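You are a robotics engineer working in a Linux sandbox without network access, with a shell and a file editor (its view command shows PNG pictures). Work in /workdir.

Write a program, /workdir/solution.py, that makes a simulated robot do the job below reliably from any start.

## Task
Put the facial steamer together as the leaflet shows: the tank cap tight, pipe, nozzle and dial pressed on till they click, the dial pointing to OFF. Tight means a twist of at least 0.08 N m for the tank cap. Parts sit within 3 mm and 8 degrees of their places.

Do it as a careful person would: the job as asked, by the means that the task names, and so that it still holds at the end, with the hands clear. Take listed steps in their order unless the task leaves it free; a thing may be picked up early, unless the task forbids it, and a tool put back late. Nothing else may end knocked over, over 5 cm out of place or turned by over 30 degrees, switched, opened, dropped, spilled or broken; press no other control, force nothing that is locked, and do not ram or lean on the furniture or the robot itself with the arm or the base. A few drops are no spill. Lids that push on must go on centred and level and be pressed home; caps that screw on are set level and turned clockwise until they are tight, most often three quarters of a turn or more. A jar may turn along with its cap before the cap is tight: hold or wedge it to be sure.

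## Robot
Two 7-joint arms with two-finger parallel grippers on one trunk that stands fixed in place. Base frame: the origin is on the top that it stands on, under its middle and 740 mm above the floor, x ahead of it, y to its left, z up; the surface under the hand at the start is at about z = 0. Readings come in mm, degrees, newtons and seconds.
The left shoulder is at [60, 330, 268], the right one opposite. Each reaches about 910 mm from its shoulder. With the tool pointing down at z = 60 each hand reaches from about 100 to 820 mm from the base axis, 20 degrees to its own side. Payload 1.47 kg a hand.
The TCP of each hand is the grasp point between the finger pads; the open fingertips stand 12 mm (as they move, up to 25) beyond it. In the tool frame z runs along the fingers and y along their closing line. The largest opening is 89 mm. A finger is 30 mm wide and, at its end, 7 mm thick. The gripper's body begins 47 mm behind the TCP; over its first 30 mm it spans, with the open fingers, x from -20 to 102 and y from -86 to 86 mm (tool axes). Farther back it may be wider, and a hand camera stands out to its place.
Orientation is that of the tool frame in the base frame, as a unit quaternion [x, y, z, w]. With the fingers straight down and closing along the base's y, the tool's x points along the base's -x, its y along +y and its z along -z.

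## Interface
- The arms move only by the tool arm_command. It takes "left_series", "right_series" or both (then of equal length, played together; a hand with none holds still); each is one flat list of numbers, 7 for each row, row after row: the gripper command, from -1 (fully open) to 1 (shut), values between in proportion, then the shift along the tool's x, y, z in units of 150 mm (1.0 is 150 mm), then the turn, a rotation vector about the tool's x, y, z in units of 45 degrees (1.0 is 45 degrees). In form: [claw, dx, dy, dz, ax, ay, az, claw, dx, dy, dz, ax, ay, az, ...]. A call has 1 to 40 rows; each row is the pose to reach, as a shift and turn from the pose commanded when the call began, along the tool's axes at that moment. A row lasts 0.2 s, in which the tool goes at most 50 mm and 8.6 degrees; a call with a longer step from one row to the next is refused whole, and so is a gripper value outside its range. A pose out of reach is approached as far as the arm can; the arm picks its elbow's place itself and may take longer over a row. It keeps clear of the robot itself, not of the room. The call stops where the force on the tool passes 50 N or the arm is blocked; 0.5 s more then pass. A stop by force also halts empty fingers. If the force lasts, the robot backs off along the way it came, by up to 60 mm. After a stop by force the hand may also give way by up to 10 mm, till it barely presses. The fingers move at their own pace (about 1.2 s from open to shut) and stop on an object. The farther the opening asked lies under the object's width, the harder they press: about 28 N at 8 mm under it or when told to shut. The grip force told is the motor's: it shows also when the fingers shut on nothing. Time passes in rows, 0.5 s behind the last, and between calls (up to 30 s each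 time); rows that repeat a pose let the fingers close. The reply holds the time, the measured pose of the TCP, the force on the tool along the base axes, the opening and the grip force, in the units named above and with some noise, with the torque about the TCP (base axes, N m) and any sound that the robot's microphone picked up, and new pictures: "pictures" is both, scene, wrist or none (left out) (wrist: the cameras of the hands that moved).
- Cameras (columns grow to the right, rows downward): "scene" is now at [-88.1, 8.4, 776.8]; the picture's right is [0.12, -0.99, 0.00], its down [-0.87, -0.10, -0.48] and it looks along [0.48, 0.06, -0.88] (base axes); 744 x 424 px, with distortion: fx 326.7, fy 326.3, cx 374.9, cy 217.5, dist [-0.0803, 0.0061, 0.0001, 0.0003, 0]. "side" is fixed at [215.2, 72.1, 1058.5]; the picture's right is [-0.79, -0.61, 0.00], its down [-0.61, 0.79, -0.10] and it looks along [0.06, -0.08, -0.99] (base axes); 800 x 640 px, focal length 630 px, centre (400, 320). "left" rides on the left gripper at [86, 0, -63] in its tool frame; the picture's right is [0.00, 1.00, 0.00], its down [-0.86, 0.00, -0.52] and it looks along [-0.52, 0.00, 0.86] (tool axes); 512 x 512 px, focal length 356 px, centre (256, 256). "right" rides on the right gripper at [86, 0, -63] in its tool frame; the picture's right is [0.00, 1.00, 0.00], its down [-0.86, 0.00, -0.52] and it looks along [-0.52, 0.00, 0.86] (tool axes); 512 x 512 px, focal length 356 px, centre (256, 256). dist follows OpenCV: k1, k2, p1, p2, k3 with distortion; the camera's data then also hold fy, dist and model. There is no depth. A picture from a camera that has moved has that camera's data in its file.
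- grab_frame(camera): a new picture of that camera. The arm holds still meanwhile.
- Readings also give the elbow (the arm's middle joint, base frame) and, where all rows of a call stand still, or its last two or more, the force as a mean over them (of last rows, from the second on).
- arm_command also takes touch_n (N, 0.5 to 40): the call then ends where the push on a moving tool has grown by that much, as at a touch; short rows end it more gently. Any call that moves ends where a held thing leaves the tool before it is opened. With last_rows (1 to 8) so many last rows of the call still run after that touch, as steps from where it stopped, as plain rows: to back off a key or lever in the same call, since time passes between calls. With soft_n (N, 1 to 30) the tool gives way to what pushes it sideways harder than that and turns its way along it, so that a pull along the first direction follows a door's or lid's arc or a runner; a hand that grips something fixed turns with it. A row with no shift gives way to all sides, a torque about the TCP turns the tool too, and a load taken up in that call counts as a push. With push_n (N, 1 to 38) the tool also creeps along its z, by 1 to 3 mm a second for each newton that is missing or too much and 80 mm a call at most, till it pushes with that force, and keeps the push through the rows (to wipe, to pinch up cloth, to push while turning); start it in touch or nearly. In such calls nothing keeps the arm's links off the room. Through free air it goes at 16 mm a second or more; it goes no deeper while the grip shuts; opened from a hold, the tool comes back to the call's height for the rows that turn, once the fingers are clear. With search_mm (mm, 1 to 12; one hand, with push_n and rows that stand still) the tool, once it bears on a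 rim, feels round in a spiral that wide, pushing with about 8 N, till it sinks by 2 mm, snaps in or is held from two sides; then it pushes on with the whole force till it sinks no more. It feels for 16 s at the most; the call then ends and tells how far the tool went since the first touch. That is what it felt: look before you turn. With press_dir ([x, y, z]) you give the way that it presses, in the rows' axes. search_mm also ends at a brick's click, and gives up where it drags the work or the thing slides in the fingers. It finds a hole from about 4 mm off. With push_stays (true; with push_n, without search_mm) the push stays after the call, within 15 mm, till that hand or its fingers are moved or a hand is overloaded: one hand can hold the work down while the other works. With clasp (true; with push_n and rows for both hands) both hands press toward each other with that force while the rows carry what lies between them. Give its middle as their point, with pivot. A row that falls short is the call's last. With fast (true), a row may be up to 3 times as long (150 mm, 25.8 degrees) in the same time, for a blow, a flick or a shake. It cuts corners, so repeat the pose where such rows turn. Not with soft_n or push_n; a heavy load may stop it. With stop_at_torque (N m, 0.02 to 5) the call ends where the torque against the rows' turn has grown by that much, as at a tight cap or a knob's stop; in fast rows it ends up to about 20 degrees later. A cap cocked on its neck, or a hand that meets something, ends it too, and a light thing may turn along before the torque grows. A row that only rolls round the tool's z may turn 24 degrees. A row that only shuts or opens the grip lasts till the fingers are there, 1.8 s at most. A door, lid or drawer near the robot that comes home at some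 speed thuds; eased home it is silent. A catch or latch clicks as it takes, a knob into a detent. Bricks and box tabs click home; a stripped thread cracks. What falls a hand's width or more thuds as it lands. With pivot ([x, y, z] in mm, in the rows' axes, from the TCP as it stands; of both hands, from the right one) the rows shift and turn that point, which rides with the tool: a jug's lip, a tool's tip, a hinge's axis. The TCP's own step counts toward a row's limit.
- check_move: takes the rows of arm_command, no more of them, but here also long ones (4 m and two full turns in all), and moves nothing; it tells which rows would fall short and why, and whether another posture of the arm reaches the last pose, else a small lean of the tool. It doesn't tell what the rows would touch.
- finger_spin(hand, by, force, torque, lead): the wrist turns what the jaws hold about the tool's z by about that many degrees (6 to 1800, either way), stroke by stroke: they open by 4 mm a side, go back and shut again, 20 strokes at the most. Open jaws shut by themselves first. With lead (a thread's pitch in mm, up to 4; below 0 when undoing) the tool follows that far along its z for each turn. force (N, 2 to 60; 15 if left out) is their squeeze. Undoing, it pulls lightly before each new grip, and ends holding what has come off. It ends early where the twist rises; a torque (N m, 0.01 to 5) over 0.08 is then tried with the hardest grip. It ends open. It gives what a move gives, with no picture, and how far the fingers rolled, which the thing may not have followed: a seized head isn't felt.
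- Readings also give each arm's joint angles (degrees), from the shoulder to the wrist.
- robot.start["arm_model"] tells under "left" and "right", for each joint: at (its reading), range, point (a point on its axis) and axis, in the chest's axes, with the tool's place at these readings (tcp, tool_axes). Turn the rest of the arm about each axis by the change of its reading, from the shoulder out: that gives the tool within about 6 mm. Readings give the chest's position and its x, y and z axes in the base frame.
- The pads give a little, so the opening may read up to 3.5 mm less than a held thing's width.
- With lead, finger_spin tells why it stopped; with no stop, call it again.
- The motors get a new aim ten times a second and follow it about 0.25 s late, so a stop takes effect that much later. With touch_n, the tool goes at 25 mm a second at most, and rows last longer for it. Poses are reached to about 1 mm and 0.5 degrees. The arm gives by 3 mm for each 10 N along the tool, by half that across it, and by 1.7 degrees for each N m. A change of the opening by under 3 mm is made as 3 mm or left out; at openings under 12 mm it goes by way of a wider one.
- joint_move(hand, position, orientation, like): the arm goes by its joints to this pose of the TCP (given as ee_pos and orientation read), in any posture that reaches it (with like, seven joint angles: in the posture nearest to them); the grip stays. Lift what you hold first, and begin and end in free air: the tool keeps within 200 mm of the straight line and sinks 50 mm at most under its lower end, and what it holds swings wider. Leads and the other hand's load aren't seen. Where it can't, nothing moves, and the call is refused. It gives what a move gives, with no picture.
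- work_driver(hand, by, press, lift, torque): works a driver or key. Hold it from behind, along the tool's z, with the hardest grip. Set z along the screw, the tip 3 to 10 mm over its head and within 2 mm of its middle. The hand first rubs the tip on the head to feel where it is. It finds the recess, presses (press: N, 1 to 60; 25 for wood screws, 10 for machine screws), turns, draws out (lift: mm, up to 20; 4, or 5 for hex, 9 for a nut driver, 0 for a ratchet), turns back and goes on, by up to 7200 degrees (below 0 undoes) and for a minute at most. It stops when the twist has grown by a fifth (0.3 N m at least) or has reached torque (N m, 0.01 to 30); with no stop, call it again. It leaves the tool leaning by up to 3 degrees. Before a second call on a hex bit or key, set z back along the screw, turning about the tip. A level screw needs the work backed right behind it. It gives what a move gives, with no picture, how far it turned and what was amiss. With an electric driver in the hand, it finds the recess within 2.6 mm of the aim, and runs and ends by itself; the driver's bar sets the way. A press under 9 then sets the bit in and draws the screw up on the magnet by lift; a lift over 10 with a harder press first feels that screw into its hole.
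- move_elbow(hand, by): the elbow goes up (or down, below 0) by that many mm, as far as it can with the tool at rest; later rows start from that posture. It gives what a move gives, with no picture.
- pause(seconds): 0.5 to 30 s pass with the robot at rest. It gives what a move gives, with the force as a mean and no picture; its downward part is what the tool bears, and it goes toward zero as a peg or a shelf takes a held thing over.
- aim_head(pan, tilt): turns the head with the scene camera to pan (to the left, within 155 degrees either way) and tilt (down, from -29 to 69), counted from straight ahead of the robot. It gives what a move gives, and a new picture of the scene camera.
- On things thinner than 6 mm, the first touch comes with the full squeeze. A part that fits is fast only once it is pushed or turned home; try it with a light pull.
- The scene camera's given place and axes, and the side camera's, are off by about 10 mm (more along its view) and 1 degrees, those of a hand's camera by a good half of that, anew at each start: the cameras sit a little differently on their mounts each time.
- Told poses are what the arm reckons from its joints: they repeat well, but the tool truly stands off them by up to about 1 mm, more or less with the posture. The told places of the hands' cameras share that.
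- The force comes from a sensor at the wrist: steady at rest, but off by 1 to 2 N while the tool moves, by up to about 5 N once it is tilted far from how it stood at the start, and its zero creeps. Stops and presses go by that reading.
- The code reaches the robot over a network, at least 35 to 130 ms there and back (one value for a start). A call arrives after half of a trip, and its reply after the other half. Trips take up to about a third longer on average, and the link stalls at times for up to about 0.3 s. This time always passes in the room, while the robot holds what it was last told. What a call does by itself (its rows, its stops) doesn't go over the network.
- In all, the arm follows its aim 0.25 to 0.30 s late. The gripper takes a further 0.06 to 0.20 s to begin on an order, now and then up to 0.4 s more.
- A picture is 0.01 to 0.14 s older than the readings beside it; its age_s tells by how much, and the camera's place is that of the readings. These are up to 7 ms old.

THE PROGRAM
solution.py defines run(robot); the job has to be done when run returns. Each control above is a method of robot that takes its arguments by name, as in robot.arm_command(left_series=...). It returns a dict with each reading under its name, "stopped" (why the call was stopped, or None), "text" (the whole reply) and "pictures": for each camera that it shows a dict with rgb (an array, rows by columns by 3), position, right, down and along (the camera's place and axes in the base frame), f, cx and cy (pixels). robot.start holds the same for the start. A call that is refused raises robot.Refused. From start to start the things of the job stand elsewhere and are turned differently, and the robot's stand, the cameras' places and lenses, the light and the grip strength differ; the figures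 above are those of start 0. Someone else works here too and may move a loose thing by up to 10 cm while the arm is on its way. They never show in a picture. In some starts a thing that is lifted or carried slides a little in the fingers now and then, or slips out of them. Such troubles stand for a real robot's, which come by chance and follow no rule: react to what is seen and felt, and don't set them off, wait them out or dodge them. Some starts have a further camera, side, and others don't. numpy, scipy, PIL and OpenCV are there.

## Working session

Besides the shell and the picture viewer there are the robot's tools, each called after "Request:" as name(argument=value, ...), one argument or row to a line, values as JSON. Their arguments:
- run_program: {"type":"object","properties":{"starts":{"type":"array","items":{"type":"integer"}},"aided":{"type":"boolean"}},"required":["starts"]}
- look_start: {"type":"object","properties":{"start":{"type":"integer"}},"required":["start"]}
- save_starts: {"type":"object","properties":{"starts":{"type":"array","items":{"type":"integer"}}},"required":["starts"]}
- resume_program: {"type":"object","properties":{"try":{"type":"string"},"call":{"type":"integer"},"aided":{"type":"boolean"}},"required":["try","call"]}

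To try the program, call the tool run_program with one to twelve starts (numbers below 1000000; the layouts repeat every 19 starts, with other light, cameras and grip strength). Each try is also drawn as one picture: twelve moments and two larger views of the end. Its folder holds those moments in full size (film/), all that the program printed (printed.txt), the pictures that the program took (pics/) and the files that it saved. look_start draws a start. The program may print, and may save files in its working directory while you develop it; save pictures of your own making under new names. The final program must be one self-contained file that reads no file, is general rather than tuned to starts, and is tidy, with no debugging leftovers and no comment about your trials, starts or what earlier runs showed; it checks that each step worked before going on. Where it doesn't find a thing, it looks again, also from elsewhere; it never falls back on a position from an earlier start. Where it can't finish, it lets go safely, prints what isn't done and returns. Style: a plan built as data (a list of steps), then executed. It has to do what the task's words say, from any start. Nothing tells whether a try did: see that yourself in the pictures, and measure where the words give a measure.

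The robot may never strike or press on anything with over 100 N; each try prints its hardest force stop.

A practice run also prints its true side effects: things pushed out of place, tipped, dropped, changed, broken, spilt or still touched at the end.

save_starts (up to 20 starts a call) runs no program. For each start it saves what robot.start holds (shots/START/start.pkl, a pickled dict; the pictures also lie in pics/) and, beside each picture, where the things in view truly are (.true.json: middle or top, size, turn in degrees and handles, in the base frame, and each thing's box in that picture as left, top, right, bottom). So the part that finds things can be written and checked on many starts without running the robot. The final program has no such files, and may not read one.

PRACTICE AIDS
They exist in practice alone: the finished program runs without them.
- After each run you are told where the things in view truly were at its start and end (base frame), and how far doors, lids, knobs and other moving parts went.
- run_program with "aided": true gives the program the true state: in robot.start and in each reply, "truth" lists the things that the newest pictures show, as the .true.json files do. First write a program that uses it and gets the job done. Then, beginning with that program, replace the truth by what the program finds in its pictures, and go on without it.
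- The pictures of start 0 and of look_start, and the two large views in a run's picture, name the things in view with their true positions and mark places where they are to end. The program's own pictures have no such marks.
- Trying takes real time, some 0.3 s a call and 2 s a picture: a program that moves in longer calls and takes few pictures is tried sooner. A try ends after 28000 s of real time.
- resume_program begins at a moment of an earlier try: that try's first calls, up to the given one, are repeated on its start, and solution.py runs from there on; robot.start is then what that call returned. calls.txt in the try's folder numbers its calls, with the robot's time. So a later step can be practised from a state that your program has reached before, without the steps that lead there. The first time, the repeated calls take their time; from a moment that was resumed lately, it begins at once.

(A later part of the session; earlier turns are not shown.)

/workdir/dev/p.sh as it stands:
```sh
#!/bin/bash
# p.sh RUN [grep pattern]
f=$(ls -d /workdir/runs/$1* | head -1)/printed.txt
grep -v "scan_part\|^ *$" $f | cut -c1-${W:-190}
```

Request:
run_program(
  starts=[11,10,1,0],
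  aided=true,
)

```text
start 11: the program ran to its end; ended at 665 s after 373 calls; force stops 0; side effects: none; picture: runs/030_start11/film.png
truly, at the start (base frame, mm): steamer body middle [204.0, -244.0, 32.0], turned -78.0 degrees; charcoal filter middle [245.0, 7.0, 19.0], turned -90.0 degrees; water tank middle [235.0, 72.0, 53.0], turned -90.0 degrees; aroma basket middle [163.0, -437.0, 18.0], turned -89.0 degrees; aroma wick middle [233.0, -441.0, 23.0], turned -89.0 degrees; tank cap middle [175.0, -58.0, 13.0], turned -90.0 degrees; steam pipe middle [231.0, -596.0, 54.0], turned -89.0 degrees; swivel nozzle middle [221.0, -514.0, 41.0], turned -69.0 degrees; dial knob middle [245.0, -53.0, 13.0], turned -150.0 degrees; right steamer tray middle [194.0, -522.0, 7.0], turned -89.0 degrees; left steamer tray middle [205.0, 27.0, 7.0], turned -90.0 degrees; steamer leaflet middle [470.0, -279.0, 133.0], turned -101.0 degrees; honey stock carton middle [590.0, 125.0, 55.0], turned -91.0 degrees
truly, at the end (base frame, mm): steamer body middle [242.0, -230.0, 32.0], turned -101.0 degrees; charcoal filter middle [272.0, -193.0, 60.0], turned 169.0 degrees; water tank middle [272.0, -194.0, 94.0], turned -147.0 degrees; aroma basket middle [255.0, -278.0, 141.0], turned -26.0 degrees; aroma wick middle [255.0, -278.0, 149.0], turned 2.0 degrees; tank cap middle [272.0, -194.0, 139.0], turned -52.0 degrees; steam pipe middle [255.0, -278.0, 95.0], turned -40.0 degrees; swivel nozzle middle [245.0, -276.0, 169.0], turned -101.0 degrees; dial knob middle [206.0, -223.0, 54.0], turned -102.0 degrees; right steamer tray middle [194.0, -522.0, 7.0], turned -89.0 degrees; aloe stock carton middle [590.0, 365.0, 55.0], turned -88.0 degrees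; honey stock carton middle [590.0, 125.0, 55.0], turned -91.0 degrees; olive stock carton middle [590.0, -680.0, 55.0], turned -92.0 degrees
                                                                                                                                                                                                                                                                                                                                                                                                                                                                                                                                                                                                                                                                                                                                                                                                                                                                                                                                                                                                                                                                                                                                                                                                                                                                                                                                                                                                                                                                                                                                                                                                                                                                                                                                                                                                                                                                                                                                                                                                                                                                                                                                                                                                                                                                                                                                                  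                                                                                                                                                                                                                                     
TROUBLES []

start 10: the program ran to its end; ended at 721 s after 398 calls; force stops 0; side effects: none; picture: runs/030_start10/film.png
truly, at the start (base frame, mm): steamer body middle [214.0, -241.0, 32.0], turned -90.0 degrees; charcoal filter middle [245.0, 7.0, 19.0], turned -90.0 degrees; water tank middle [235.0, 72.0, 53.0], turned -90.0 degrees; aroma basket middle [174.0, -459.0, 18.0], turned -85.0 degrees; aroma wick middle [244.0, -458.0, 23.0], turned -85.0 degrees; tank cap middle [175.0, -58.0, 13.0], turned -90.0 degrees; steam pipe middle [252.0, -613.0, 54.0], turned -85.0 degrees; swivel nozzle middle [237.0, -532.0, 41.0], turned -65.0 degrees; dial knob middle [245.0, -53.0, 13.0], turned -150.0 degrees; left steamer tray middle [205.0, 27.0, 7.0], turned -90.0 degrees; honey stock carton middle [590.0, 125.0, 55.0], turned -91.0 degrees; right steamer tray middle [211.0, -541.0, 7.0], turned -85.0 degrees; steamer leaflet middle [490.0, -324.0, 133.0], turned -99.0 degrees
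truly, at the end (base frame, mm): steamer body middle [251.0, -228.0, 32.0], turned -113.0 degrees; charcoal filter middle [288.0, -198.0, 60.0], turned 158.0 degrees; water tank middle [288.0, -198.0, 94.0], turned -73.0 degrees; aroma basket middle [255.0, -277.0, 141.0], turned -19.0 degrees; aroma wick middle [256.0, -277.0, 149.0], turned -32.0 degrees; tank cap middle [288.0, -198.0, 139.0], turned 42.0 degrees; steam pipe middle [255.0, -277.0, 95.0], turned -18.0 degrees; swivel nozzle middle [245.0, -274.0, 169.0], turned -112.0 degrees; dial knob middle [217.0, -214.0, 54.0], turned -113.0 degrees; right steamer tray middle [211.0, -541.0, 7.0], turned -85.0 degrees; aloe stock carton middle [590.0, 365.0, 55.0], turned -88.0 degrees; honey stock carton middle [590.0, 125.0, 55.0], turned -91.0 degrees; steamer leaflet middle [490.0, -324.0, 133.0], turned -99.0 degrees; olive stock carton middle [590.0, -680.0, 55.0], turned -92.0 degrees
                                                                                                                                                                                                                                                                                                                                                                                                                                                                                                                                                                                                                                                                                                                                                                                                                                                                                                                                                                                                                                                                                                                                                                                                                                                                                                                                                                                                                                                                                          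                                                                                                                                                                                                                                                                                                                                                                                                                                                                                                                                                                                                                                                                                                                                                                                                                                                                                                                                                                                                                                                                                             
TROUBLES []

start 1: the program ran to its end; ended at 815 s after 460 calls; force stops 0; side effects: none; picture: runs/030_start1/film.png
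truly, at the start (base frame, mm): steamer body middle [180.0, -160.0, 32.0], turned -90.0 degrees; charcoal filter middle [245.0, 57.0, 19.0], turned -90.0 degrees; water tank middle [235.0, 122.0, 53.0], turned -90.0 degrees; aroma basket middle [172.0, -442.0, 18.0], turned -84.0 degrees; aroma wick middle [242.0, -439.0, 23.0], turned -84.0 degrees; tank cap middle [175.0, -8.0, 13.0], turned -90.0 degrees; steam pipe middle [253.0, -594.0, 54.0], turned -84.0 degrees; swivel nozzle middle [236.0, -513.0, 41.0], turned -64.0 degrees; dial knob middle [245.0, -3.0, 13.0], turned -150.0 degrees; steamer leaflet middle [488.0, -223.0, 133.0], turned -103.0 degrees; left steamer tray middle [205.0, 77.0, 7.0], turned -90.0 degrees; honey stock carton middle [590.0, 175.0, 55.0], turned -91.0 degrees; right steamer tray middle [210.0, -523.0, 7.0], turned -84.0 degrees
truly, at the end (base frame, mm): steamer body middle [220.0, -168.0, 32.0], turned -113.0 degrees; charcoal filter middle [257.0, -138.0, 60.0], turned -112.0 degrees; water tank middle [257.0, -138.0, 94.0], turned -69.0 degrees; aroma basket middle [224.0, -217.0, 141.0], turned -2.0 degrees; aroma wick middle [224.0, -216.0, 149.0], turned -1.0 degrees; tank cap middle [257.0, -138.0, 139.0], turned 52.0 degrees; steam pipe middle [224.0, -217.0, 95.0], turned 15.0 degrees; swivel nozzle middle [216.0, -213.0, 168.0], turned -112.0 degrees; dial knob middle [186.0, -153.0, 54.0], turned -111.0 degrees; right steamer tray middle [210.0, -523.0, 7.0], turned -84.0 degrees; aloe stock carton middle [590.0, 415.0, 55.0], turned -88.0 degrees; honey stock carton middle [590.0, 175.0, 55.0], turned -91.0 degrees; olive stock carton middle [590.0, -630.0, 55.0], turned -92.0 degrees; left steamer tray middle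 [205.0, 77.0, 7.0], turned -90.0 degrees
                                                                                                                                                                                                                                                                                                                                                                                                                                                                                                                                                                                                                                                                                                                                                                                                                                                                                                                                                                                                                                                                                                                                                                                                                                                                                                                                                                                                                                                                                                                                                                                                                                                                                                                                                                                                                                                                                                                                                                                                                                                                                                                                                                                                                                                                                                                                                                                                                                                      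           
TROUBLES [(215, 'the pipe left the fingers'), (244, 'the pipe left the fingers'), (245, 'the right hand was stopped on its way')]

start 0: the program ran to its end; ended at 820 s after 481 calls; force stops 0; side effects: none; picture: runs/030_start0/film.png
truly, at the start (base frame, mm): steamer body middle [299.0, 13.0, 32.0], turned -78.0 degrees; charcoal filter middle [345.0, 257.0, 19.0], turned -90.0 degrees; water tank middle [335.0, 322.0, 53.0], turned -90.0 degrees; aroma basket middle [271.0, -175.0, 18.0], turned -95.0 degrees; aroma wick middle [340.0, -186.0, 23.0], turned -95.0 degrees; tank cap middle [275.0, 192.0, 13.0], turned -90.0 degrees; steam pipe middle [321.0, -340.0, 54.0], turned -95.0 degrees; swivel nozzle middle [320.0, -257.0, 41.0], turned -75.0 degrees; dial knob middle [345.0, 197.0, 13.0], turned -150.0 degrees; steamer leaflet middle [590.0, -49.0, 133.0], turned -77.0 degrees; right steamer tray middle [293.0, -262.0, 7.0], turned -95.0 degrees; left steamer tray middle [305.0, 277.0, 7.0], turned -90.0 degrees; honey stock carton middle [690.0, 375.0, 55.0], turned -91.0 degrees; olive stock carton middle [690.0, -430.0, 55.0], turned -92.0 degrees
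truly, at the end (base frame, mm): steamer body middle [300.0, 12.0, 32.0], turned -78.0 degrees; charcoal filter middle [313.0, 58.0, 60.0], turned -63.0 degrees; water tank middle [312.0, 58.0, 94.0], turned -126.0 degrees; aroma basket middle [330.0, -26.0, 141.0], turned -82.0 degrees; aroma wick middle [330.0, -26.0, 149.0], turned -83.0 degrees; tank cap middle [312.0, 58.0, 139.0], turned -100.0 degrees; steam pipe middle [330.0, -26.0, 95.0], turned -57.0 degrees; swivel nozzle middle [322.0, -28.0, 168.0], turned -78.0 degrees; dial knob middle [263.0, 5.0, 54.0], turned -79.0 degrees; right steamer tray middle [293.0, -262.0, 7.0], turned -95.0 degrees; left steamer tray middle [305.0, 277.0, 7.0], turned -90.0 degrees; olive stock carton middle [690.0, -430.0, 55.0], turned -92.0 degrees; honey stock carton middle [690.0, 375.0, 55.0], turned -91.0 degrees; aloe stock carton middle [690.0, 615.0, 55.0], turned -88.0 degrees; steamer leaflet middle [590.0, -49.0, 133.0], turned -77.0 degrees
                                                                                                                                                                                                                                                                                                                                                                                                                                                                                                                                                                                                                                                                                                                                                                                                                                                                                                                                                                                                                                                                                                                                                                                                                                                                                                                                                                                                                                      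                                                                                                                                                                                                                                                                                                                                                                                                                                                                                                                                                                                                                                                                                                                                                                                                                                                                                                                                                                                                                                                                             
TROUBLES [(180, 'the cap is not yet tight'), (219, 'the cap is not yet tight')]
```

```bash
cd /workdir && rm -rf src_v2 && cp -r src src_v2 && W=210 dev/p.sh 030_start1/ 2>/dev/null | head -0; W=210 ; grep -v "scan_part\|^ *$" runs/030_start1/printed.txt | cut -c1-210 | sed -n '/== step 6.0/,/== step 6.1/p' | grep -v "track\|see_body" | head -110
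```

```text
== step 6.0 set_on pipe (call 204, cpu 47)
      truth [253.0, -594.0, 54.0] -84.0 0 [4.0, 104.0]
   PICK pipe right polar [-53.9 326.9 115.9  68.9   0.    0.    0. ] stretch 268 leeway 93 tilt 0->0 purchase 0 cpu 48
207 t365 r set_on>take>pick>come_over>fly>rise>move [ 255.8 -138.4  209.9] yaw-67 j7 -66 F[0.  0.7 0. ] T[-0.11, 0.02, -0.01] w42.8  
208 t370 r set_on>take>pick>come_over>fly>move [ 253.9 -594.2  212.4] yaw-165 j7 -47 F[-0.1  0.6 -0.1] T[-0.11, 0.01, -0.01] w42.8  
209 LOOK r set_on>take>pick>come_over>look [ 252.8 -593.8  212.5]
210 t375 r set_on>take>pick>come_over>lower>feel [ 253.4 -593.9  146.9] yaw-165 j7 -47 F[0.  0.5 0.3] T[-0.1, 0.0, 0.0] w42.8  
211 LOOK r set_on>take>pick>come_over>look [ 253.4 -593.8  147.1]
212 t377 r set_on>take>pick>lower>move [ 252.3 -593.7  147.1] yaw-165 j7 -48 F[0.  0.5 0.1] T[-0.11, 0.02, -0.01] w42.8  
213 t379 r set_on>take>pick>lower>feel [ 251.9 -593.7  115.4] yaw-165 j7 -48 F[-0.1  0.6  0.2] T[-0.11, -0.01, -0.02] w42.8  
214 t381 r set_on>take>pick>set_opening [ 251.9 -593.7  115.4] yaw-165 j7 -48 F[-0.   0.5  0.3] T[-0.1, -0.02, -0.01] w29.5  
215 t382 r set_on>take>pick>feel [ 252.4 -593.4  130.8] yaw-165 j7 -48 F[0.  0.7 0.2] T[-0.11, 0.0, 0.0] w20.0  ['stopped in row 3 (right hand): the held thing left the tool; the commanded pose is now the measu
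!! TROUBLE the pipe left the fingers
Trying to click the pipe into its socket: the pipe left the fingers.
216 t383 r back_off>rise>move [ 252.  -593.3  210.1] yaw-165 j7 -48 F[0.  0.7 0.1] T[-0.11, 0.0, 0.0] w20.0  
217 pause {'seconds': 3}
== step 6.0 set_on pipe (call 217, cpu 49)
      truth [252.0, -593.0, 54.0] -88.0 0 [4.0, 104.0]
219 t390 r set_on>take>hunt>overlook>fly>move [ 318.1 -683.2  294.3] yaw-234 j7 5 F[-0.1  0.5  0.2] T[-0.09, 0.0, 0.0] w70.5  
220 LOOK r set_on>take>hunt>overlook>look [ 318.  -682.9  294.3]
      fit pipe take>hunt>fit_part 0.00/0.00 e0 at[ 223.6 -217.6   44.5] moved[0. 0. 0.] err[-28.4 375.4  40.5]
      fit pipe take>hunt>fit_part 0.00/0.00 e0 at[ 223.6 -217.6   48.5] moved[0. 0. 0.] err[-28.4 375.4  44.5]
      fit pipe take>hunt>fit_part 0.00/0.00 e0 at[ 223.6 -217.6   52.5] moved[0. 0. 0.] err[-28.4 375.4  48.5]
      fit pipe take>hunt>fit_part 0.00/0.00 e0 at[ 223.6 -217.6   56.5] moved[0. 0. 0.] err[-28.4 375.4  52.5]
      fit pipe take>hunt>fit_part 0.00/0.00 e0 at[ 223.6 -217.6   60.5] moved[0. 0. 0.] err[-28.4 375.4  56.5]
222 t404 r set_on>take>hunt>study>overlook>fly>move [ 246.3 -599.2  210.3] yaw46 j7 89 F[0.  0.4 0.5] T[-0.09, 0.02, 0.01] w70.0  
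223 t407 r set_on>take>hunt>study>overlook>lower>feel [ 245.7 -599.   163.4] yaw46 j7 89 F[-0.1  0.6  0.2] T[-0.1, 0.01, 0.01] w70.0  
224 LOOK r set_on>take>hunt>study>overlook>look [ 246.  -599.2  163.8]
226 t409 r set_on>take>hunt>study>overlook>fly>rise>move [ 246.1 -599.3  210.2] yaw46 j7 89 F[-0.1  0.4 -0.1] T[-0.09, -0.01, 0.0] w70.5  
227 t412 r set_on>take>hunt>study>overlook>fly>move [ 257.5 -600.   209.9] yaw-234 j7 17 F[-0.2  0.5  0.2] T[-0.09, -0.02, -0.01] w70.5  
228 t415 r set_on>take>hunt>study>overlook>lower>feel [ 257.5 -600.2  164.1] yaw-234 j7 17 F[0.1 0.7 0.1] T[-0.13, 0.01, -0.01] w70.0  
229 LOOK r set_on>take>hunt>study>overlook>look [ 257.6 -600.2  164.5]
231 t417 r set_on>take>hunt>study>overlook>fly>rise>move [ 257.3 -599.8  210.5] yaw-234 j7 17 F[-0.1  0.5  0. ] T[-0.09, 0.0, 0.01] w70.5  
232 t420 r set_on>take>hunt>study>overlook>fly>move [ 260.  -588.4  210. ] yaw-154 j7 -51 F[-0.1  0.7  0.1] T[-0.14, 0.0, -0.01] w70.5  
233 t423 r set_on>take>hunt>study>overlook>lower>feel [ 260.2 -588.5  164.1] yaw-154 j7 -50 F[-0.2  0.6  0.4] T[-0.12, -0.01, 0.01] w70.0  
234 LOOK r set_on>take>hunt>study>overlook>look [ 260.3 -588.3  164. ]
      fit pipe hunt>study>fit_part 0.88/1.00 e352 at[ 252.2 -592.7    4.2] moved[ 0.1 -0.2  0.2] err[0.2 0.3 0.2]
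      fit pipe hunt>study>fit_part 0.88/1.00 e352 at[ 252.2 -592.7    4.2] moved[ 0.1 -0.2  0.2] err[0.2 0.3 0.2]
      fit pipe hunt>study>fit_part 0.42/1.00 e151 at[ 252.2 -592.7  102.9] moved[-0.1  0.5 -1.1] err[ 0.2  0.3 98.9]
      fit pipe hunt>study>fit_part 0.42/1.00 e151 at[ 252.2 -592.7  102.9] moved[ 0.1 -0.2 -1.1] err[ 0.2  0.3 98.9]
      fit pipe hunt>study>fit_part 0.42/1.00 e151 at[ 252.2 -592.7  102.9] moved[ 0.1 -0.3 -1.1] err[ 0.2  0.3 98.9]
      fit pipe hunt>study>fit_part 0.88/1.00 e351 at[ 252.2 -592.7    4.2] moved[-0.1  0.5  0.2] err[0.2 0.3 0.2]
      fit pipe hunt>study>fit_part 0.88/1.00 e352 at[ 252.2 -592.7    4.2] moved[ 0. -0.  0.] err[0.2 0.3 0.2]
   PICK pipe right polar [-53.8 325.5 116.1  -6.2  -0.   -0.   -0. ] stretch 267 leeway 99 tilt 0->0 purchase 0 cpu 63
237 t427 r set_on>take>pick>come_over>fly>rise>move [ 260.  -588.2  209.9] yaw-154 j7 -50 F[0.  0.7 0.1] T[-0.13, 0.0, 0.0] w43.2  
238 t430 r set_on>take>pick>come_over>fly>move [ 252.4 -592.5  210.2] yaw-240 j7 23 F[0.  0.7 0.1] T[-0.12, 0.01, 0.0] w43.2  
239 LOOK r set_on>take>pick>come_over>look [ 252.4 -592.5  210.3]
240 t434 r set_on>take>pick>come_over>lower>feel [ 252.5 -592.9  146.7] yaw-240 j7 22 F[0.  0.6 0.3] T[-0.12, 0.02, -0.01] w43.2  
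241 LOOK r set_on>take>pick>come_over>look [ 252.6 -593.   147. ]
242 t437 r set_on>take>pick>lower>feel [ 252.  -592.6  116.4] yaw-240 j7 22 F[-0.3  0.4  0.4] T[-0.07, -0.03, 0.0] w43.2  
243 t439 r set_on>take>pick>set_opening [ 252.  -592.6  116.4] yaw-240 j7 22 F[-0.3  0.5  0.3] T[-0.06, -0.02, -0.01] w30.0  
244 t440 r set_on>take>pick>feel [ 252.9 -592.7  131.3] yaw-240 j7 22 F[ 0.   0.7 -0.2] T[-0.11, 0.01, -0.01] w24.8  
!! TROUBLE the pipe left the fingers
Trying to click the pipe into its socket: the pipe left the fingers.
245 t441 r back_off>rise>move [ 252.8 -592.6  133.3] yaw-240 j7 22 F[-0.1  0.6  0.1] T[-0.1, 0.0, 0.0] w20.0  ['stopped in row 1 (right hand): the held thing left the tool; the commanded pose is now the measure
!! TROUBLE the right hand was stopped on its way
Trying to back off: the right hand was stopped on its way.
== step 6.0 set_on pipe (call 245, cpu 63)
      truth [253.0, -593.0, 54.0] -87.0 0 [4.0, 104.0]
247 t442 r set_on>take>hunt>overlook>fly>rise>move [ 252.8 -592.   210.2] yaw-240 j7 23 F[-0.2  0.5  0. ] T[-0.09, -0.02, -0.01] w70.0  
248 t444 r set_on>take>hunt>overlook>fly>move [ 319.2 -681.9  294.9] yaw-234 j7 6 F[-0.1  0.6  0.1] T[-0.11, 0.01, -0.01] w70.0  
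249 LOOK r set_on>take>hunt>overlook>look [ 319.  -681.7  294.8]
      fit pipe take>hunt>fit_part 0.00/0.00 e0 at[ 223.6 -217.6   44.5] moved[0. 0. 0.] err[-29.4 375.4  40.5]
      fit pipe take>hunt>fit_part 0.00/0.00 e0 at[ 223.6 -217.6   48.5] moved[0. 0. 0.] err[-29.4 375.4  44.5]
      fit pipe take>hunt>fit_part 0.00/0.00 e0 at[ 223.6 -217.6   52.5] moved[0. 0. 0.] err[-29.4 375.4  48.5]
      fit pipe take>hunt>fit_part 0.00/0.00 e0 at[ 223.6 -217.6   56.5] moved[0. 0. 0.] err[-29.4 375.4  52.5]
      fit pipe take>hunt>fit_part 0.00/0.00 e0 at[ 223.6 -217.6   60.5] moved[0. 0. 0.] err[-29.4 375.4  56.5]
251 t460 r set_on>take>hunt>study>overlook>fly>move [ 246.2 -599.9  210.1] yaw46 j7 90 F[0.2 0.4 0.2] T[-0.08, 0.03, -0.01] w70.0  
252 t461 r set_on>take>hunt>study>overlook>lower>move [ 246.7 -598.9  209.9] yaw46 j7 90 F[0.1 0.5 0.1] T[-0.09, 0.03, 0.0] w70.0  
253 t463 r set_on>take>hunt>study>overlook>lower>feel [ 246.9 -599.3  163.3] yaw46 j7 90 F[0.  0.5 0.1] T[-0.1, 0.02, 0.0] w70.0  
254 LOOK r set_on>take>hunt>study>overlook>look [ 247.1 -599.3  164.2]
256 t466 r set_on>take>hunt>study>overlook>fly>rise>move [ 247.1 -599.2  210.3] yaw46 j7 90 F[0.  0.4 0. ] T[-0.08, 0.02, -0.01] w70.0  
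257 t468 r set_on>take>hunt>study>overlook>fly>move [ 259.1 -600.7  209.6] yaw-234 j7 19 F[ 0.   0.2 -0.1] T[-0.06, 0.02, -0.01] w70.0  
258 t470 r set_on>take>hunt>study>overlook>lower>move [ 259.  -600.6  209.5] yaw-234 j7 19 F[0.1 0.4 0.2] T[-0.08, 0.03, -0.01] w70.0  
259 t472 r set_on>take>hunt>study>overlook>lower>feel [ 258.6 -599.6  164. ] yaw-234 j7 19 F[-0.1  0.4  0.3] T[-0.08, 0.01, 0.0] w70.0  
260 LOOK r set_on>take>hunt>study>overlook>look [ 258.8 -599.8  164.5]
262 t474 r set_on>take>hunt>study>overlook>fly>rise>move [ 258.8 -599.3  210.5] yaw-234 j7 19 F[0.2 0.2 0.1] T[-0.06, 0.04, -0.01] w70.0  
263 t477 r set_on>take>hunt>study>overlook>fly>move [ 261.2 -588.6  209.9] yaw-154 j7 -48 F[0.  0.3 0.3] T[-0.06, 0.03, -0.01] w70.0  
264 t480 r set_on>take>hunt>study>overlook>lower>feel [ 261.7 -588.7  163.5] yaw-154 j7 -48 F[0.  0.4 0.2] T[-0.06, 0.02, -0.01] w70.0  
265 LOOK r set_on>take>hunt>study>overlook>look [ 261.7 -588.8  163.7]
      fit pipe hunt>study>fit_part 0.88/1.00 e354 at[ 253.4 -592.6    4.1] moved[0.1 0.1 0.1] err[0.4 0.4 0.1]
      fit pipe hunt>study>fit_part 0.88/1.00 e354 at[ 253.4 -592.6    4.1] moved[ 0.6 -0.7  0.1] err[0.4 0.4 0.1]
      fit pipe hunt>study>fit_part 0.88/1.00 e354 at[ 253.4 -592.6    4.1] moved[-1.7  2.6  0.1] err[0.4 0.4 0.1]
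      fit pipe hunt>study>fit_part 0.45/1.00 e176 at[ 253.4 -592.6  102.8] moved[ 0.1  0.1 -1.2] err[ 0.4  0.4 98.8]
      fit pipe hunt>study>fit_part 0.45/1.00 e176 at[ 253.4 -592.6  102.8] moved[ 0.7 -0.7 -1.2] err[ 0.4  0.4 98.8]
      fit pipe hunt>study>fit_part 0.45/1.00 e175 at[ 253.4 -592.6  102.9] moved[-1.6  2.5 -1.1] err[ 0.4  0.4 98.9]
      fit pipe hunt>study>fit_part 0.88/1.00 e354 at[ 253.4 -592.6    4.1] moved[ 0. -0.  0.] err[0.4 0.4 0.1]
   PICK pipe right polar [-53.6 326.1 116.   -6.4  -0.   -0.   -0. ] stretch 268 leeway 99 tilt 0->0 purchase 0 cpu 78
268 t484 r set_on>take>pick>come_over>fly>rise>move [ 261.4 -588.7  210.3] yaw-154 j7 -48 F[ 0.1  0.6 -0.2] T[-0.11, 0.04, -0.01] w42.8  
269 t487 r set_on>take>pick>come_over>fly>move [ 253.1 -593.   210.1] yaw-240 j7 25 F[0.1 0.6 0. ] T[-0.1, 0.02, -0.01] w42.8  
270 LOOK r set_on>take>pick>come_over>look [ 253.2 -593.   210.3]
271 t492 r set_on>take>pick>come_over>lower>feel [ 253.6 -593.1  147. ] yaw-240 j7 25 F[0.  0.6 0.3] T[-0.11, 0.01, -0.01] w42.8  
272 LOOK r set_on>take>pick>come_over>look [ 253.6 -593.1  147.1]
273 t495 r set_on>take>pick>lower>feel [ 253.7 -593.2  115.7] yaw-240 j7 24 F[0.1 0.3 0.2] T[-0.06, 0.02, -0.01] w42.8  
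274 t496 r set_on>take>pick>set_opening [ 253.4 -592.9  116.6] yaw-240 j7 24 F[-0.1  0.4  0.3] T[-0.05, -0.02, -0.02] w30.0  
275 t498 r set_on>take>pick>feel [ 253.2 -592.6  131.6] yaw-240 j7 24 F[ 0.1  0.4 -0.4] T[-0.06, 0.01, 0.0] w30.0  
277 t499 r set_on>bring>fly>rise>move [ 253.  -591.9  288.4] yaw-240 j7 25 F[ 0.1  0.3 -0.2] T[-0.05, 0.03, -0.02] w30.0  
278 t503 r set_on>bring>fly>move [ 223.3 -217.6  288.1] yaw-142 j7 -4 F[ 0.   0.3 -0.3] T[-0.06, 0.02, -0.02] w29.5  
279 LOOK r set_on>bring>look [ 223.6 -217.8  288.1]
280 t505 r set_on>bring>lower>move [ 223.6 -217.8  288.1] yaw-142 j7 -4 F[ 0.   0.4 -0.2] T[-0.08, 0.03, -0.01] w29.5  
281 t509 r set_on>bring>lower>feel [ 224.  -217.3  188.6] yaw-142 j7 -4 F[ 0.2  0.4 -0.4] T[-0.07, 0.06, -0.02] w29.5  
282 LOOK r set_on>bring>look [ 224.  -217.3  188.3]
      held pipe before err[ 0.1 -0.2 -0.2] after err[ 0.1 -0.2 -0.2] 
283 t511 r set_on>bring>move [ 224.1 -217.2  183.5] yaw-142 j7 -4 F[ 0.3  0.2 -0.2] T[-0.05, 0.06, 0.0] w29.5  
284 t516 r set_on>insert>feel [ 224.1 -217.1  159. ] yaw-142 j7 -4 F[0.  0.4 0.3] T[-0.09, 0.04, -0.01] w29.5  ["stopped in row 19 (right hand): the force on the tool changed by as much as was asked; the comman
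285 t518 r set_on>insert>push [ 224.6 -216.9  158.9] yaw-142 j7 -4 F[-0.7  0.2  5.1] T[-0.07, 0.13, 0.0] w29.5 {'push_n': 6} 
286 t520 r set_on>insert>push [ 224.3 -216.7  158.9] yaw-142 j7 -4 F[-0.1  0.6  7.9] T[-0.11, 0.11, -0.01] w29.5 {'push_n': 8.0} 
287 t521 r set_on>leave>let_go>set_opening [ 224.2 -216.8  158.9] yaw-142 j7 -4 F[0.2 0.4 0.2] T[-0.07, 0.05, -0.01] w38.8  
288 t522 r set_on>leave>move [ 223.4 -217.2  188.5] yaw-142 j7 -4 F[ 0.   0.6 -0.1] T[-0.11, 0.01, -0.01] w38.8  
== step 6.1 press_home pipe (call 288, cpu 79)
```

```bash
cd /workdir && W=170 dev/p.sh 030_start0 | sed -n '/== step 5.0/,/== step 6.0/p' | grep -v "fit \|LOOK\|mark" | sed 's/set_on>//; s/{.push_n.: /P/' | head -150
```

```text
== step 5.0 set_on cap (call 119, cpu 52)
      truth [275.0, 192.0, 13.0] -90.0 0 [4.0, 21.0]
   PICK cap left polar [-32.7 255.7  34.1 122.7   0.    0.    0. ] stretch 180 leeway 79 tilt 0->0 purchase 10 cpu 52
122 t222 l take>pick>come_over>fly>rise>move [311.4  58.9 206.3] yaw-227 j7 -8 F[ 0.  -0.2  0.5] T[0.03, 0.0, 0.01] w49.3  
123 t227 l take>pick>come_over>fly>move [275.4 191.6 206.5] yaw-90 j7 98 F[ 0.  -0.4  0.5] T[0.06, 0.0, 0.01] w49.3  
125 t234 l take>pick>come_over>lower>feel [275.3 191.9  63.6] yaw-90 j7 96 F[-0.1 -0.2  0.7] T[0.04, -0.01, 0.01] w49.3  
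127 t237 l take>pick>lower>feel [275.  191.5  34.3] yaw-90 j7 97 F[0.  0.  0.7] T[0.02, 0.0, 0.02] w49.3  
128 t239 l take>pick>set_opening [274.9 191.5  34.4] yaw-90 j7 97 F[0.1 0.  0.8] T[0.03, 0.0, 0.02] w36.0  
129 t240 l take>pick>feel [275.4 191.6  49.7] yaw-90 j7 96 F[ 0.  -0.1  0.5] T[0.02, -0.01, 0.0] w36.0  
131 t242 l bring>fly>rise>move [275.9 191.7 206.5] yaw-90 j7 98 F[-0.1 -0.2  0.8] T[0.03, -0.01, 0.01] w36.0  
132 t244 l bring>fly>move [310.   58.  206.1] yaw-108 j7 99 F[0.  0.  0.7] T[0.01, 0.0, 0.01] w36.0  
134 t246 l bring>lower>move [311.   58.1 205.8] yaw-108 j7 100 F[-0.1 -0.2  0.7] T[0.04, -0.02, 0.01] w36.0  
135 t247 l bring>lower>feel [311.   58.9 187. ] yaw-108 j7 99 F[-0.1  0.   0.8] T[0.01, -0.03, 0.01] w36.0  
      held cap before err[ 0.2 -0.3 -0. ] after err[ 0.2 -0.3 -0. ] 
137 t249 l bring>move [311.   58.9 182.4] yaw-108 j7 99 F[-0.2  0.   0.7] T[0.01, -0.02, 0.01] w36.0  
138 t252 l insert>feel [310.8  58.8 166.7] yaw-108 j7 100 F[-0.1  0.1  1. ] T[0.03, -0.02, 0.02] w36.0  ["stopped in row 13 (left hand): the force on the tool chan
139 t254 l insert>push [312.6  57.6 167.8] yaw-108 j7 100 F[-0.7  0.6  5.5] T[0.0, 0.15, 0.02] w36.0 P6} 
140 t256 l insert>push [310.4  58.7 162. ] yaw-108 j7 100 F[ 1.6 -1.4  7.8] T[-0.01, -0.08, 0.03] w35.5 P8.0} 
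142 t260 l turn_stroke>twist_clockwise [310.8  58.8 160.3] yaw7 j7 -129 F[ 3.3 -0.8  7.5] T[-0.04, -0.16, 0.02] w35.5 P8.0} 
143 t262 l leave>let_go>set_opening [310.6  58.7 160.4] yaw7 j7 -129 F[ 0.1 -0.1  0.9] T[0.03, -0.01, 0.0] w44.8  
144 t263 l leave>move [310.7  58.5 188.6] yaw7 j7 -129 F[-0.3  0.   0.6] T[0.01, -0.05, 0.0] w44.8  
== step 5.1 screw_down cap (call 144, cpu 53)
      truth [312.0, 59.0, 143.0] 15.0 0 [134.0, 151.0]
== step 5.2 tighten cap (call 144, cpu 53)
      truth [312.0, 59.0, 143.0] 15.0 0 [134.0, 151.0]
147 t269 l tighten>regrip_cap>lower>move [311.4  58.5 188.3] yaw-194 j7 21 F[-0.1 -0.1  0.7] T[0.03, -0.02, 0.01] w48.8  
148 t271 l tighten>regrip_cap>lower>move [312.9  58.3 188.4] yaw-138 j7 73 F[-0.4  0.2  0.5] T[-0.02, -0.05, 0.01] w48.8  
149 t273 l tighten>regrip_cap>lower>feel [312.8  58.3 160. ] yaw-138 j7 74 F[-0.3  0.2  0.7] T[-0.01, -0.04, 0.01] w48.8  
150 t274 l tighten>regrip_cap>set_opening [312.8  58.3 159.9] yaw-138 j7 74 F[-0.3  0.2  0.8] T[-0.01, -0.05, 0.01] w36.0  
151 t276 l tighten>regrip_cap>push [313.2  57.8 159.9] yaw-138 j7 74 F[-2.1  2.1  7.9] T[0.06, 0.01, 0.02] w36.0 P8.0} 
152 t278 l tighten [312.9  56.8 159.9] yaw-138 j7 75 F[-1.5  1.9  8.3] T[0.04, 0.1, 0.01] w36.0 P8.0} 
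153 t279 l tighten [312.9  55.  160.5] yaw-138 j7 77 F[-1.7  2.4  8.4] T[0.05, 0.09, 0.0] w36.0 P8.0} 
154 t281 l tighten [312.4  53.5 160.7] yaw-138 j7 78 F[-1.1  2.6  8.2] T[0.12, 0.1, 0.01] w36.0 P8.0} 
155 t282 l tighten [311.3  51.3 160.9] yaw-138 j7 80 F[-0.6  2.8  8.2] T[0.11, 0.07, 0.02] w36.0 P8.0} 
156 t284 l tighten [311.2  49.5 161.4] yaw-138 j7 81 F[-0.6  3.3  8.7] T[0.16, 0.07, -0.01] w36.0 P8.0} 
157 t285 l tighten [310.6  48.8 161.4] yaw-138 j7 83 F[-0.5  6.   8.9] T[0.14, 0.01, 0.02] w36.0 P8.0} 
158 t286 l tighten [310.9  48.1 161.1] yaw-138 j7 84 F[ 0.5  9.1 10.1] T[0.09, 0.01, 0.02] w36.0 P8.0} 
159 t288 l tighten>twist_clockwise [311.  48. 161.] yaw-146 j7 76 F[1.5 8.9 8.6] T[0.03, -0.08, -0.01] w36.0 P8.0} 
160 t289 l tighten>twist_clockwise [311.2  47.9 160.9] yaw-156 j7 68 F[1.5 9.  8.6] T[0.04, -0.27, -0.04] w36.0 P8.0} 
161 t291 l tighten>twist_clockwise [311.   47.7 160.7] yaw-165 j7 59 F[1.9 9.1 8.8] T[-0.05, -0.17, -0.03] w36.0 P8.0} 
162 t292 l tighten>twist_clockwise [311.3  47.7 160.7] yaw-174 j7 50 F[1.2 7.  9. ] T[0.05, -0.13, -0.02] w36.0 P8.0} 
163 t294 l tighten>twist_clockwise [310.8  47.9 160.7] yaw-183 j7 42 F[1.2 7.1 8.9] T[0.01, -0.03, 0.0] w36.0 P8.0} 
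164 t295 l tighten>twist_clockwise [311.1  47.8 160.6] yaw-192 j7 34 F[0.2 6.8 8.8] T[0.03, -0.09, -0.02] w36.0 P8.0} 
165 t296 l tighten>twist_clockwise [311.   47.7 160.5] yaw-201 j7 25 F[0.4 7.1 8.8] T[0.02, 0.02, 0.01] w36.0 P8.0} 
166 t298 l tighten>twist_clockwise [311.   47.6 160.4] yaw-210 j7 17 F[0.5 7.3 8.7] T[-0.2, 0.07, -0.01] w36.0 P8.0} 
167 t299 l tighten>twist_clockwise [311.   47.4 160.3] yaw-219 j7 8 F[0.1 7.2 9.6] T[0.01, 0.02, 0.0] w36.0 P8.0} 
168 t301 l tighten>twist_clockwise [310.9  47.1 160.3] yaw-228 j7 -0 F[0.7 6.8 8.9] T[0.01, 0.07, 0.02] w36.0 P8.0} 
169 t302 l tighten>twist_clockwise [310.8  47.  160.2] yaw-237 j7 -9 F[0.8 7.1 8.7] T[-0.04, 0.1, 0.0] w36.0 P8.0} 
170 t304 l tighten>twist_clockwise [310.6  47.1 160.1] yaw-246 j7 -18 F[0.9 4.5 7.9] T[0.03, 0.0, 0.0] w36.0 P8.0} 
171 t305 l tighten>twist_clockwise [310.6  47.  160. ] yaw-255 j7 -26 F[0.2 5.4 9. ] T[0.08, -0.02, 0.01] w36.0 P8.0} 
172 t306 l tighten>twist_clockwise [310.4  46.8 159.9] yaw-264 j7 -35 F[0.8 5.  9.2] T[0.14, -0.07, 0.0] w36.0 P8.0} 
173 t308 l tighten>twist_clockwise [310.4  46.8 159.8] yaw87 j7 -44 F[1.2 3.9 7.4] T[0.08, -0.05, 0.02] w36.0 P8.0} 
174 t309 l tighten>twist_clockwise [310.4  46.6 159.4] yaw78 j7 -52 F[0.7 4.4 8.3] T[0.09, -0.03, 0.0] w36.0 P8.0} 
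175 t310 l tighten>twist_clockwise [310.4  46.6 159.4] yaw69 j7 -61 F[0.9 4.5 8.4] T[0.07, -0.08, 0.02] w36.0 P8.0} 
176 t312 l tighten>twist_clockwise [310.6  46.6 159.3] yaw60 j7 -70 F[1.  3.8 7.8] T[0.09, -0.1, 0.0] w36.0 P8.0} 
177 t313 l tighten>twist_clockwise [310.5  46.3 159.1] yaw51 j7 -79 F[1.1 4.8 8.8] T[0.12, -0.11, 0.02] w36.0 P8.0} 
178 t315 l tighten [313.5  58.5 157.9] yaw51 j7 -89 F[-0.1 -1.   2.7] T[-0.04, -0.06, 0.0] w36.0  
179 t316 l tighten>leave>let_go>set_opening [312.4  58.4 156.6] yaw51 j7 -89 F[-0.1 -0.2  1.1] T[0.0, -0.01, 0.01] w44.8  
180 t317 l tighten>leave>move [311.   58.2 184.7] yaw51 j7 -89 F[ 0.  -0.1  0.7] T[0.03, 0.01, 0.01] w44.8  
!! TROUBLE the cap is not yet tight
Trying to screw the cap tight: the cap is not yet tight.
181 t318 l back_off>rise>move [311.2  58.4 209.2] yaw51 j7 -90 F[-0.3  0.   0.6] T[0.02, -0.03, 0.01] w44.8  
182 pause {'seconds': 3}
== step 5.0 set_on cap (call 182, cpu 54)
      truth [312.0, 59.0, 141.0] -155.0 0 [133.0, 150.0]
== step 5.1 screw_down cap (call 182, cpu 54)
      truth [312.0, 59.0, 141.0] -155.0 0 [133.0, 150.0]
== step 5.2 tighten cap (call 182, cpu 54)
      truth [312.0, 59.0, 141.0] -155.0 0 [133.0, 150.0]
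185 t328 l tighten>regrip_cap>lower>move [311.8  58.6 210.3] yaw-154 j7 53 F[-0.4 -0.1  0.5] T[0.04, -0.07, 0.0] w49.3  
186 t329 l tighten>regrip_cap>lower>move [311.8  58.6 209.5] yaw-138 j7 67 F[0.  0.  0.5] T[0.02, -0.01, 0.01] w48.8  
187 t331 l tighten>regrip_cap>lower>feel [312.1  58.4 160.5] yaw-138 j7 67 F[0.1 0.2 0.8] T[0.0, 0.02, 0.01] w48.8  
188 t333 l tighten>regrip_cap>set_opening [312.2  58.4 160.5] yaw-138 j7 67 F[0.1 0.3 0.8] T[-0.01, 0.02, 0.01] w35.5  
189 t335 l tighten>regrip_cap>push [312.9  57.9 160.5] yaw-138 j7 67 F[-1.3  1.1  7.7] T[0.03, 0.06, 0.01] w35.5 P8.0} 
190 t337 l tighten [312.9  56.1 160.9] yaw-138 j7 69 F[-0.9  2.2  8.3] T[0.05, 0.03, 0.02] w35.5 P8.0} 
191 t338 l tighten [312.1  54.8 161.2] yaw-138 j7 70 F[-0.9  2.3  8.7] T[0.03, 0.08, 0.01] w35.5 P8.0} 
192 t340 l tighten [311.5  53.1 161.7] yaw-138 j7 71 F[0.1 2.2 7.9] T[0.08, -0.07, 0.02] w35.5 P8.0} 
193 t341 l tighten [311.7  51.2 161.8] yaw-138 j7 72 F[-0.5  2.8  8.7] T[0.17, 0.04, -0.01] w35.5 P8.0} 
194 t342 l tighten [310.7  49.6 161.8] yaw-138 j7 73 F[-0.6  2.7  8.9] T[0.12, 0.12, 0.02] w35.5 P8.0} 
195 t344 l tighten [310.3  47.4 162.4] yaw-138 j7 75 F[-0.2  2.7  8.3] T[0.15, 0.0, 0.01] w35.5 P8.0} 
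196 t345 l tighten [309.9  46.8 162.4] yaw-138 j7 76 F[1.1 5.3 8.3] T[0.12, -0.02, 0.01] w35.5 P8.0} 
197 t347 l tighten [310.  46. 162.] yaw-138 j7 77 F[0.6 8.9 9.6] T[0.16, -0.06, -0.03] w35.5 P8.0} 
198 t348 l tighten>twist_clockwise [310.3  45.6 162. ] yaw-147 j7 70 F[1.5 8.3 8.9] T[0.15, -0.08, -0.02] w35.5 P8.0} 
199 t349 l tighten>twist_clockwise [310.2  45.4 162.2] yaw-155 j7 62 F[2.4 6.2 8.2] T[0.18, -0.12, -0.03] w35.5 P8.0} 
200 t351 l tighten>twist_clockwise [310.4  45.2 162.2] yaw-164 j7 55 F[2.6 7.2 8.6] T[0.09, -0.13, 0.0] w35.5 P8.0} 
201 t352 l tighten>twist_clockwise [310.5  44.9 162.1] yaw-173 j7 47 F[2.9 7.4 9.1] T[0.12, -0.18, -0.04] w35.5 P8.0} 
202 t354 l tighten>twist_clockwise [310.8  44.7 162. ] yaw-183 j7 39 F[2.5 8.  9.4] T[-0.05, -0.1, -0.03] w35.5 P8.0} 
203 t355 l tighten>twist_clockwise [310.7  44.6 161.9] yaw-192 j7 31 F[2.4 5.4 8.7] T[0.08, -0.14, 0.0] w35.5 P8.0} 
204 t356 l tighten>twist_clockwise [310.7  44.3 161.9] yaw-201 j7 23 F[2.3 5.8 9.1] T[-0.05, -0.14, -0.04] w35.5 P8.0} 
205 t358 l tighten>twist_clockwise [310.8  44.2 161.8] yaw-210 j7 15 F[2.7 6.2 8.2] T[-0.22, -0.06, 0.03] w35.5 P8.0} 
206 t359 l tighten>twist_clockwise [310.7  44.3 161.7] yaw-219 j7 6 F[2.2 6.7 9.3] T[-0.18, 0.12, 0.04] w35.5 P8.0} 
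207 t361 l tighten>twist_clockwise [310.5  44.3 161.5] yaw-228 j7 -2 F[2.8 6.5 8.8] T[-0.19, 0.11, 0.04] w35.5 P8.0} 
208 t362 l tighten>twist_clockwise [310.3  44.4 161.3] yaw-237 j7 -11 F[1.6 5.9 8.3] T[-0.13, 0.12, 0.05] w35.5 P8.0} 
209 t364 l tighten>twist_clockwise [310.4  44.3 161.2] yaw-246 j7 -19 F[0.9 6.1 9.2] T[-0.07, 0.15, 0.04] w35.5 P8.0} 
210 t365 l tighten>twist_clockwise [310.2  44.4 161.1] yaw-255 j7 -28 F[1.6 5.3 8. ] T[-0.08, 0.07, 0.02] w35.5 P8.0} 
211 t366 l tighten>twist_clockwise [310.   44.5 161. ] yaw-264 j7 -36 F[1.3 5.2 7.8] T[0.08, 0.05, 0.03] w35.5 P8.0} 
212 t368 l tighten>twist_clockwise [309.9  44.5 160.9] yaw87 j7 -44 F[1.3 5.7 8.7] T[0.13, 0.03, 0.02] w35.5 P8.0} 
213 t369 l tighten>twist_clockwise [310.   44.4 160.8] yaw78 j7 -53 F[0.7 5.  8.9] T[0.18, 0.0, 0.03] w35.5 P8.0} 
214 t371 l tighten>twist_clockwise [310.   44.4 160.8] yaw69 j7 -62 F[0.6 5.4 8.9] T[0.13, 0.04, 0.03] w35.5 P8.0} 
215 t372 l tighten>twist_clockwise [310.   44.3 160.8] yaw60 j7 -70 F[0.8 5.8 8.8] T[0.09, 0.03, 0.03] w35.5 P8.0} 
216 t373 l tighten>twist_clockwise [309.9  44.4 160.7] yaw51 j7 -79 F[0.9 5.6 8.8] T[0.14, 0.1, 0.04] w35.5 P8.0} 
217 t375 l tighten [312.3  58.  159. ] yaw51 j7 -91 F[ 0.1 -0.8  2.6] T[-0.06, -0.15, 0.0] w35.5  
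218 t376 l tighten>leave>let_go>set_opening [312.5  59.1 157.9] yaw51 j7 -92 F[-0.1 -0.2  0.7] T[0.03, -0.03, 0.0] w44.5  
219 t377 l tighten>leave>move [312.6  59.6 187. ] yaw51 j7 -92 F[-0.3  0.1  0.1] T[0.02, -0.04, 0.0] w44.5  
!! TROUBLE the cap is not yet tight
Trying to screw the cap tight: the cap is not yet tight.
220 t378 l back_off>rise>move [312.4  60.2 208.9] yaw51 j7 -93 F[-0.3  0.2  0.2] T[0.0, -0.04, 0.01] w44.5  
221 pause {'seconds': 3}
== step 5.0 set_on cap (call 221, cpu 54)
      truth [312.0, 58.0, 140.0] 35.0 0 [131.0, 148.0]
== step 5.1 screw_down cap (call 221, cpu 54)
      truth [312.0, 58.0, 140.0] 35.0 0 [131.0, 148.0]
== step 5.2 tighten cap (call 221, cpu 54)
      truth [312.0, 58.0, 140.0] 35.0 0 [131.0, 148.0]
224 t388 l tighten>regrip_cap>lower>move [312.6  58.1 208.8] yaw-154 j7 48 F[-0.3  0.2  0.3] T[-0.01, -0.05, 0.01] w49.3  
225 t389 l tighten>regrip_cap>lower>move [312.4  57.6 208.8] yaw-138 j7 62 F[-0.3  0.   0.2] T[0.03, -0.05, 0.01] w49.3  
226 t391 l tighten>regrip_cap>lower>feel [312.4  57.9 160.3] yaw-138 j7 61 F[-0.1  0.4  0.5] T[-0.04, -0.02, 0.01] w49.3  
227 t393 l tighten>regrip_cap>set_opening [312.4  57.9 160.3] yaw-138 j7 61 F[-0.1  0.6  0.5] T[-0.04, -0.02, 0.0] w35.5  
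228 t395 l tighten>regrip_cap>push [312.9  57.5 160.3] yaw-138 j7 61 F[-1.8  2.6  7.9] T[0.04, 0.05, -0.01] w35.5 P8.0} 
229 t396 l tighten [312.7  56.  160.8] yaw-138 j7 62 F[-0.9  2.3  8.3] T[0.02, -0.04, 0.0] w35.5 P8.0} 
230 t398 l tighten [312.7  54.2 160.8] yaw-138 j7 63 F[-0.5  2.5  8.7] T[0.06, 0.0, -0.01] w35.5 P8.0} 
231 t399 l tighten [312.   52.5 161.3] yaw-138 j7 64 F[-0.4  2.5  8.5] T[0.04, -0.01, -0.01] w35.5 P8.0} 
232 t401 l tighten [311.7  50.5 161.6] yaw-138 j7 66 F[0.2 2.7 8.6] T[0.03, -0.06, 0.0] w35.5 P8.0} 
233 t402 l tighten [311.2  48.7 162. ] yaw-138 j7 66 F[0.1 2.8 8.6] T[0.08, 0.01, 0.01] w35.5 P8.0} 
234 t404 l tighten [310.   46.8 162.3] yaw-138 j7 67 F[-0.1  3.2  8.6] T[0.12, -0.01, 0.0] w35.5 P8.0} 
235 t405 l tighten [309.8  45.7 162.3] yaw-138 j7 68 F[-0.3  4.4  8.5] T[0.1, 0.01, -0.01] w35.5 P8.0} 
236 t407 l tighten [310.   44.8 162.4] yaw-137 j7 69 F[0.3 7.1 9.1] T[0.1, -0.04, -0.02] w35.5 P8.0} 
237 t408 l tighten>twist_clockwise [310.5  44.4 162.3] yaw-146 j7 62 F[0.9 6.4 9.1] T[0.08, -0.04, 0.02] w35.5 P8.0} 
238 t410 l tighten>twist_clockwise [310.5  44.4 162. ] yaw-155 j7 55 F[2.6 7.  9.8] T[0.08, -0.15, 0.0] w35.5 P8.0} 
239 t411 l tighten>twist_clockwise [310.6  44.2 161.8] yaw-164 j7 48 F[2.6 6.8 9.5] T[0.04, -0.1, 0.01] w35.5 P8.0} 
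240 t412 l tighten>twist_clockwise [310.5  44.2 161.7] yaw-173 j7 40 F[2.9 4.8 7.9] T[0.06, -0.14, 0.0] w35.5 P8.0} 
241 t414 l tighten>twist_clockwise [310.4  44.1 161.6] yaw-182 j7 33 F[2.9 5.  9.3] T[0.04, -0.08, 0.01] w35.5 P8.0} 
242 t415 l tighten>twist_clockwise [310.2  44.2 161.2] yaw-192 j7 26 F[2.5 5.4 9. ] T[0.11, -0.15, 0.01] w35.5 P8.0} 
243 t417 l tighten>twist_clockwise [310.2  44.1 161. ] yaw-201 j7 18 F[2.4 5.3 8.4] T[0.08, -0.17, 0.0] w35.5 P8.0} 
244 t418 l tighten>twist_clockwise [310.4  43.9 160.9] yaw-210 j7 11 F[1.4 5.2 9.1] T[0.11, -0.08, 0.02] w35.5 P8.0} 
245 t419 l tighten>twist_clockwise [310.4  43.8 160.8] yaw-219 j7 3 F[0.8 5.  9.9] T[0.12, -0.04, 0.03] w35.5 P8.0} 
246 t421 l tighten>twist_clockwise [310.1  43.7 160.8] yaw-228 j7 -4 F[1.8 4.7 8.2] T[0.01, -0.03, 0.01] w35.5 P8.0} 
247 t422 l tighten>twist_clockwise [310.2  43.6 160.8] yaw-237 j7 -13 F[1.2 4.6 8. ] T[0.07, -0.11, 0.0] w35.5 P8.0} 
248 t424 l tighten>twist_clockwise [310.3  43.4 160.7] yaw-246 j7 -21 F[0.8 4.8 8.8] T[0.12, -0.08, 0.05] w35.5 P8.0} 
249 t425 l tighten>twist_clockwise [310.1  43.4 160.6] yaw-255 j7 -29 F[0.6 3.7 8.6] T[0.03, 0.02, 0.08] w35.5 P8.0} 
250 t426 l tighten>twist_clockwise [310.3  43.4 160.5] yaw-264 j7 -37 F[1.1 4.2 8.4] T[0.07, -0.15, 0.12] w35.5 P8.0} 
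251 t428 l tighten>twist_clockwise [310.2  43.4 160.4] yaw-268 j7 -41 F[0.3 3.3 8.6] T[0.07, -0.05, 0.14] w35.5 P8.0} 
252 t429 l tighten>twist_clockwise [310.   43.3 160.2] yaw88 j7 -45 F[1.2 3.6 7. ] T[-0.02, -0.13, 0.23] w35.5 P8.0} 
253 t430 l tighten [312.4  57.4 158.7] yaw88 j7 -57 F[ 0.4 -0.5  1.1] T[-0.01, -0.24, 0.02] w35.5  
254 t432 l tighten>leave>let_go>set_opening [312.   57.8 158.2] yaw88 j7 -57 F[-0.2  0.1  0.6] T[0.02, -0.05, 0.01] w44.8  
255 t433 l tighten>leave>move [311.3  57.3 188. ] yaw88 j7 -58 F[-0.5 -0.2  0.2] T[0.04, -0.06, 0.0] w44.8  
== step 5.3 press_home cap (call 255, cpu 55)
      truth [312.0, 58.0, 139.0] -100.0 0 [130.0, 147.0]
258 t436 l press_home>set_opening [311.6  57.6 187.8] yaw88 j7 -58 F[-0.2  0.3  0.3] T[-0.02, -0.02, 0.01] w0.0  
259 t437 l press_home>lower>move [311.6  57.5 187.7] yaw87 j7 -59 F[-0.5  0.3  0.4] T[-0.01, -0.08, 0.0] w0.0  
```

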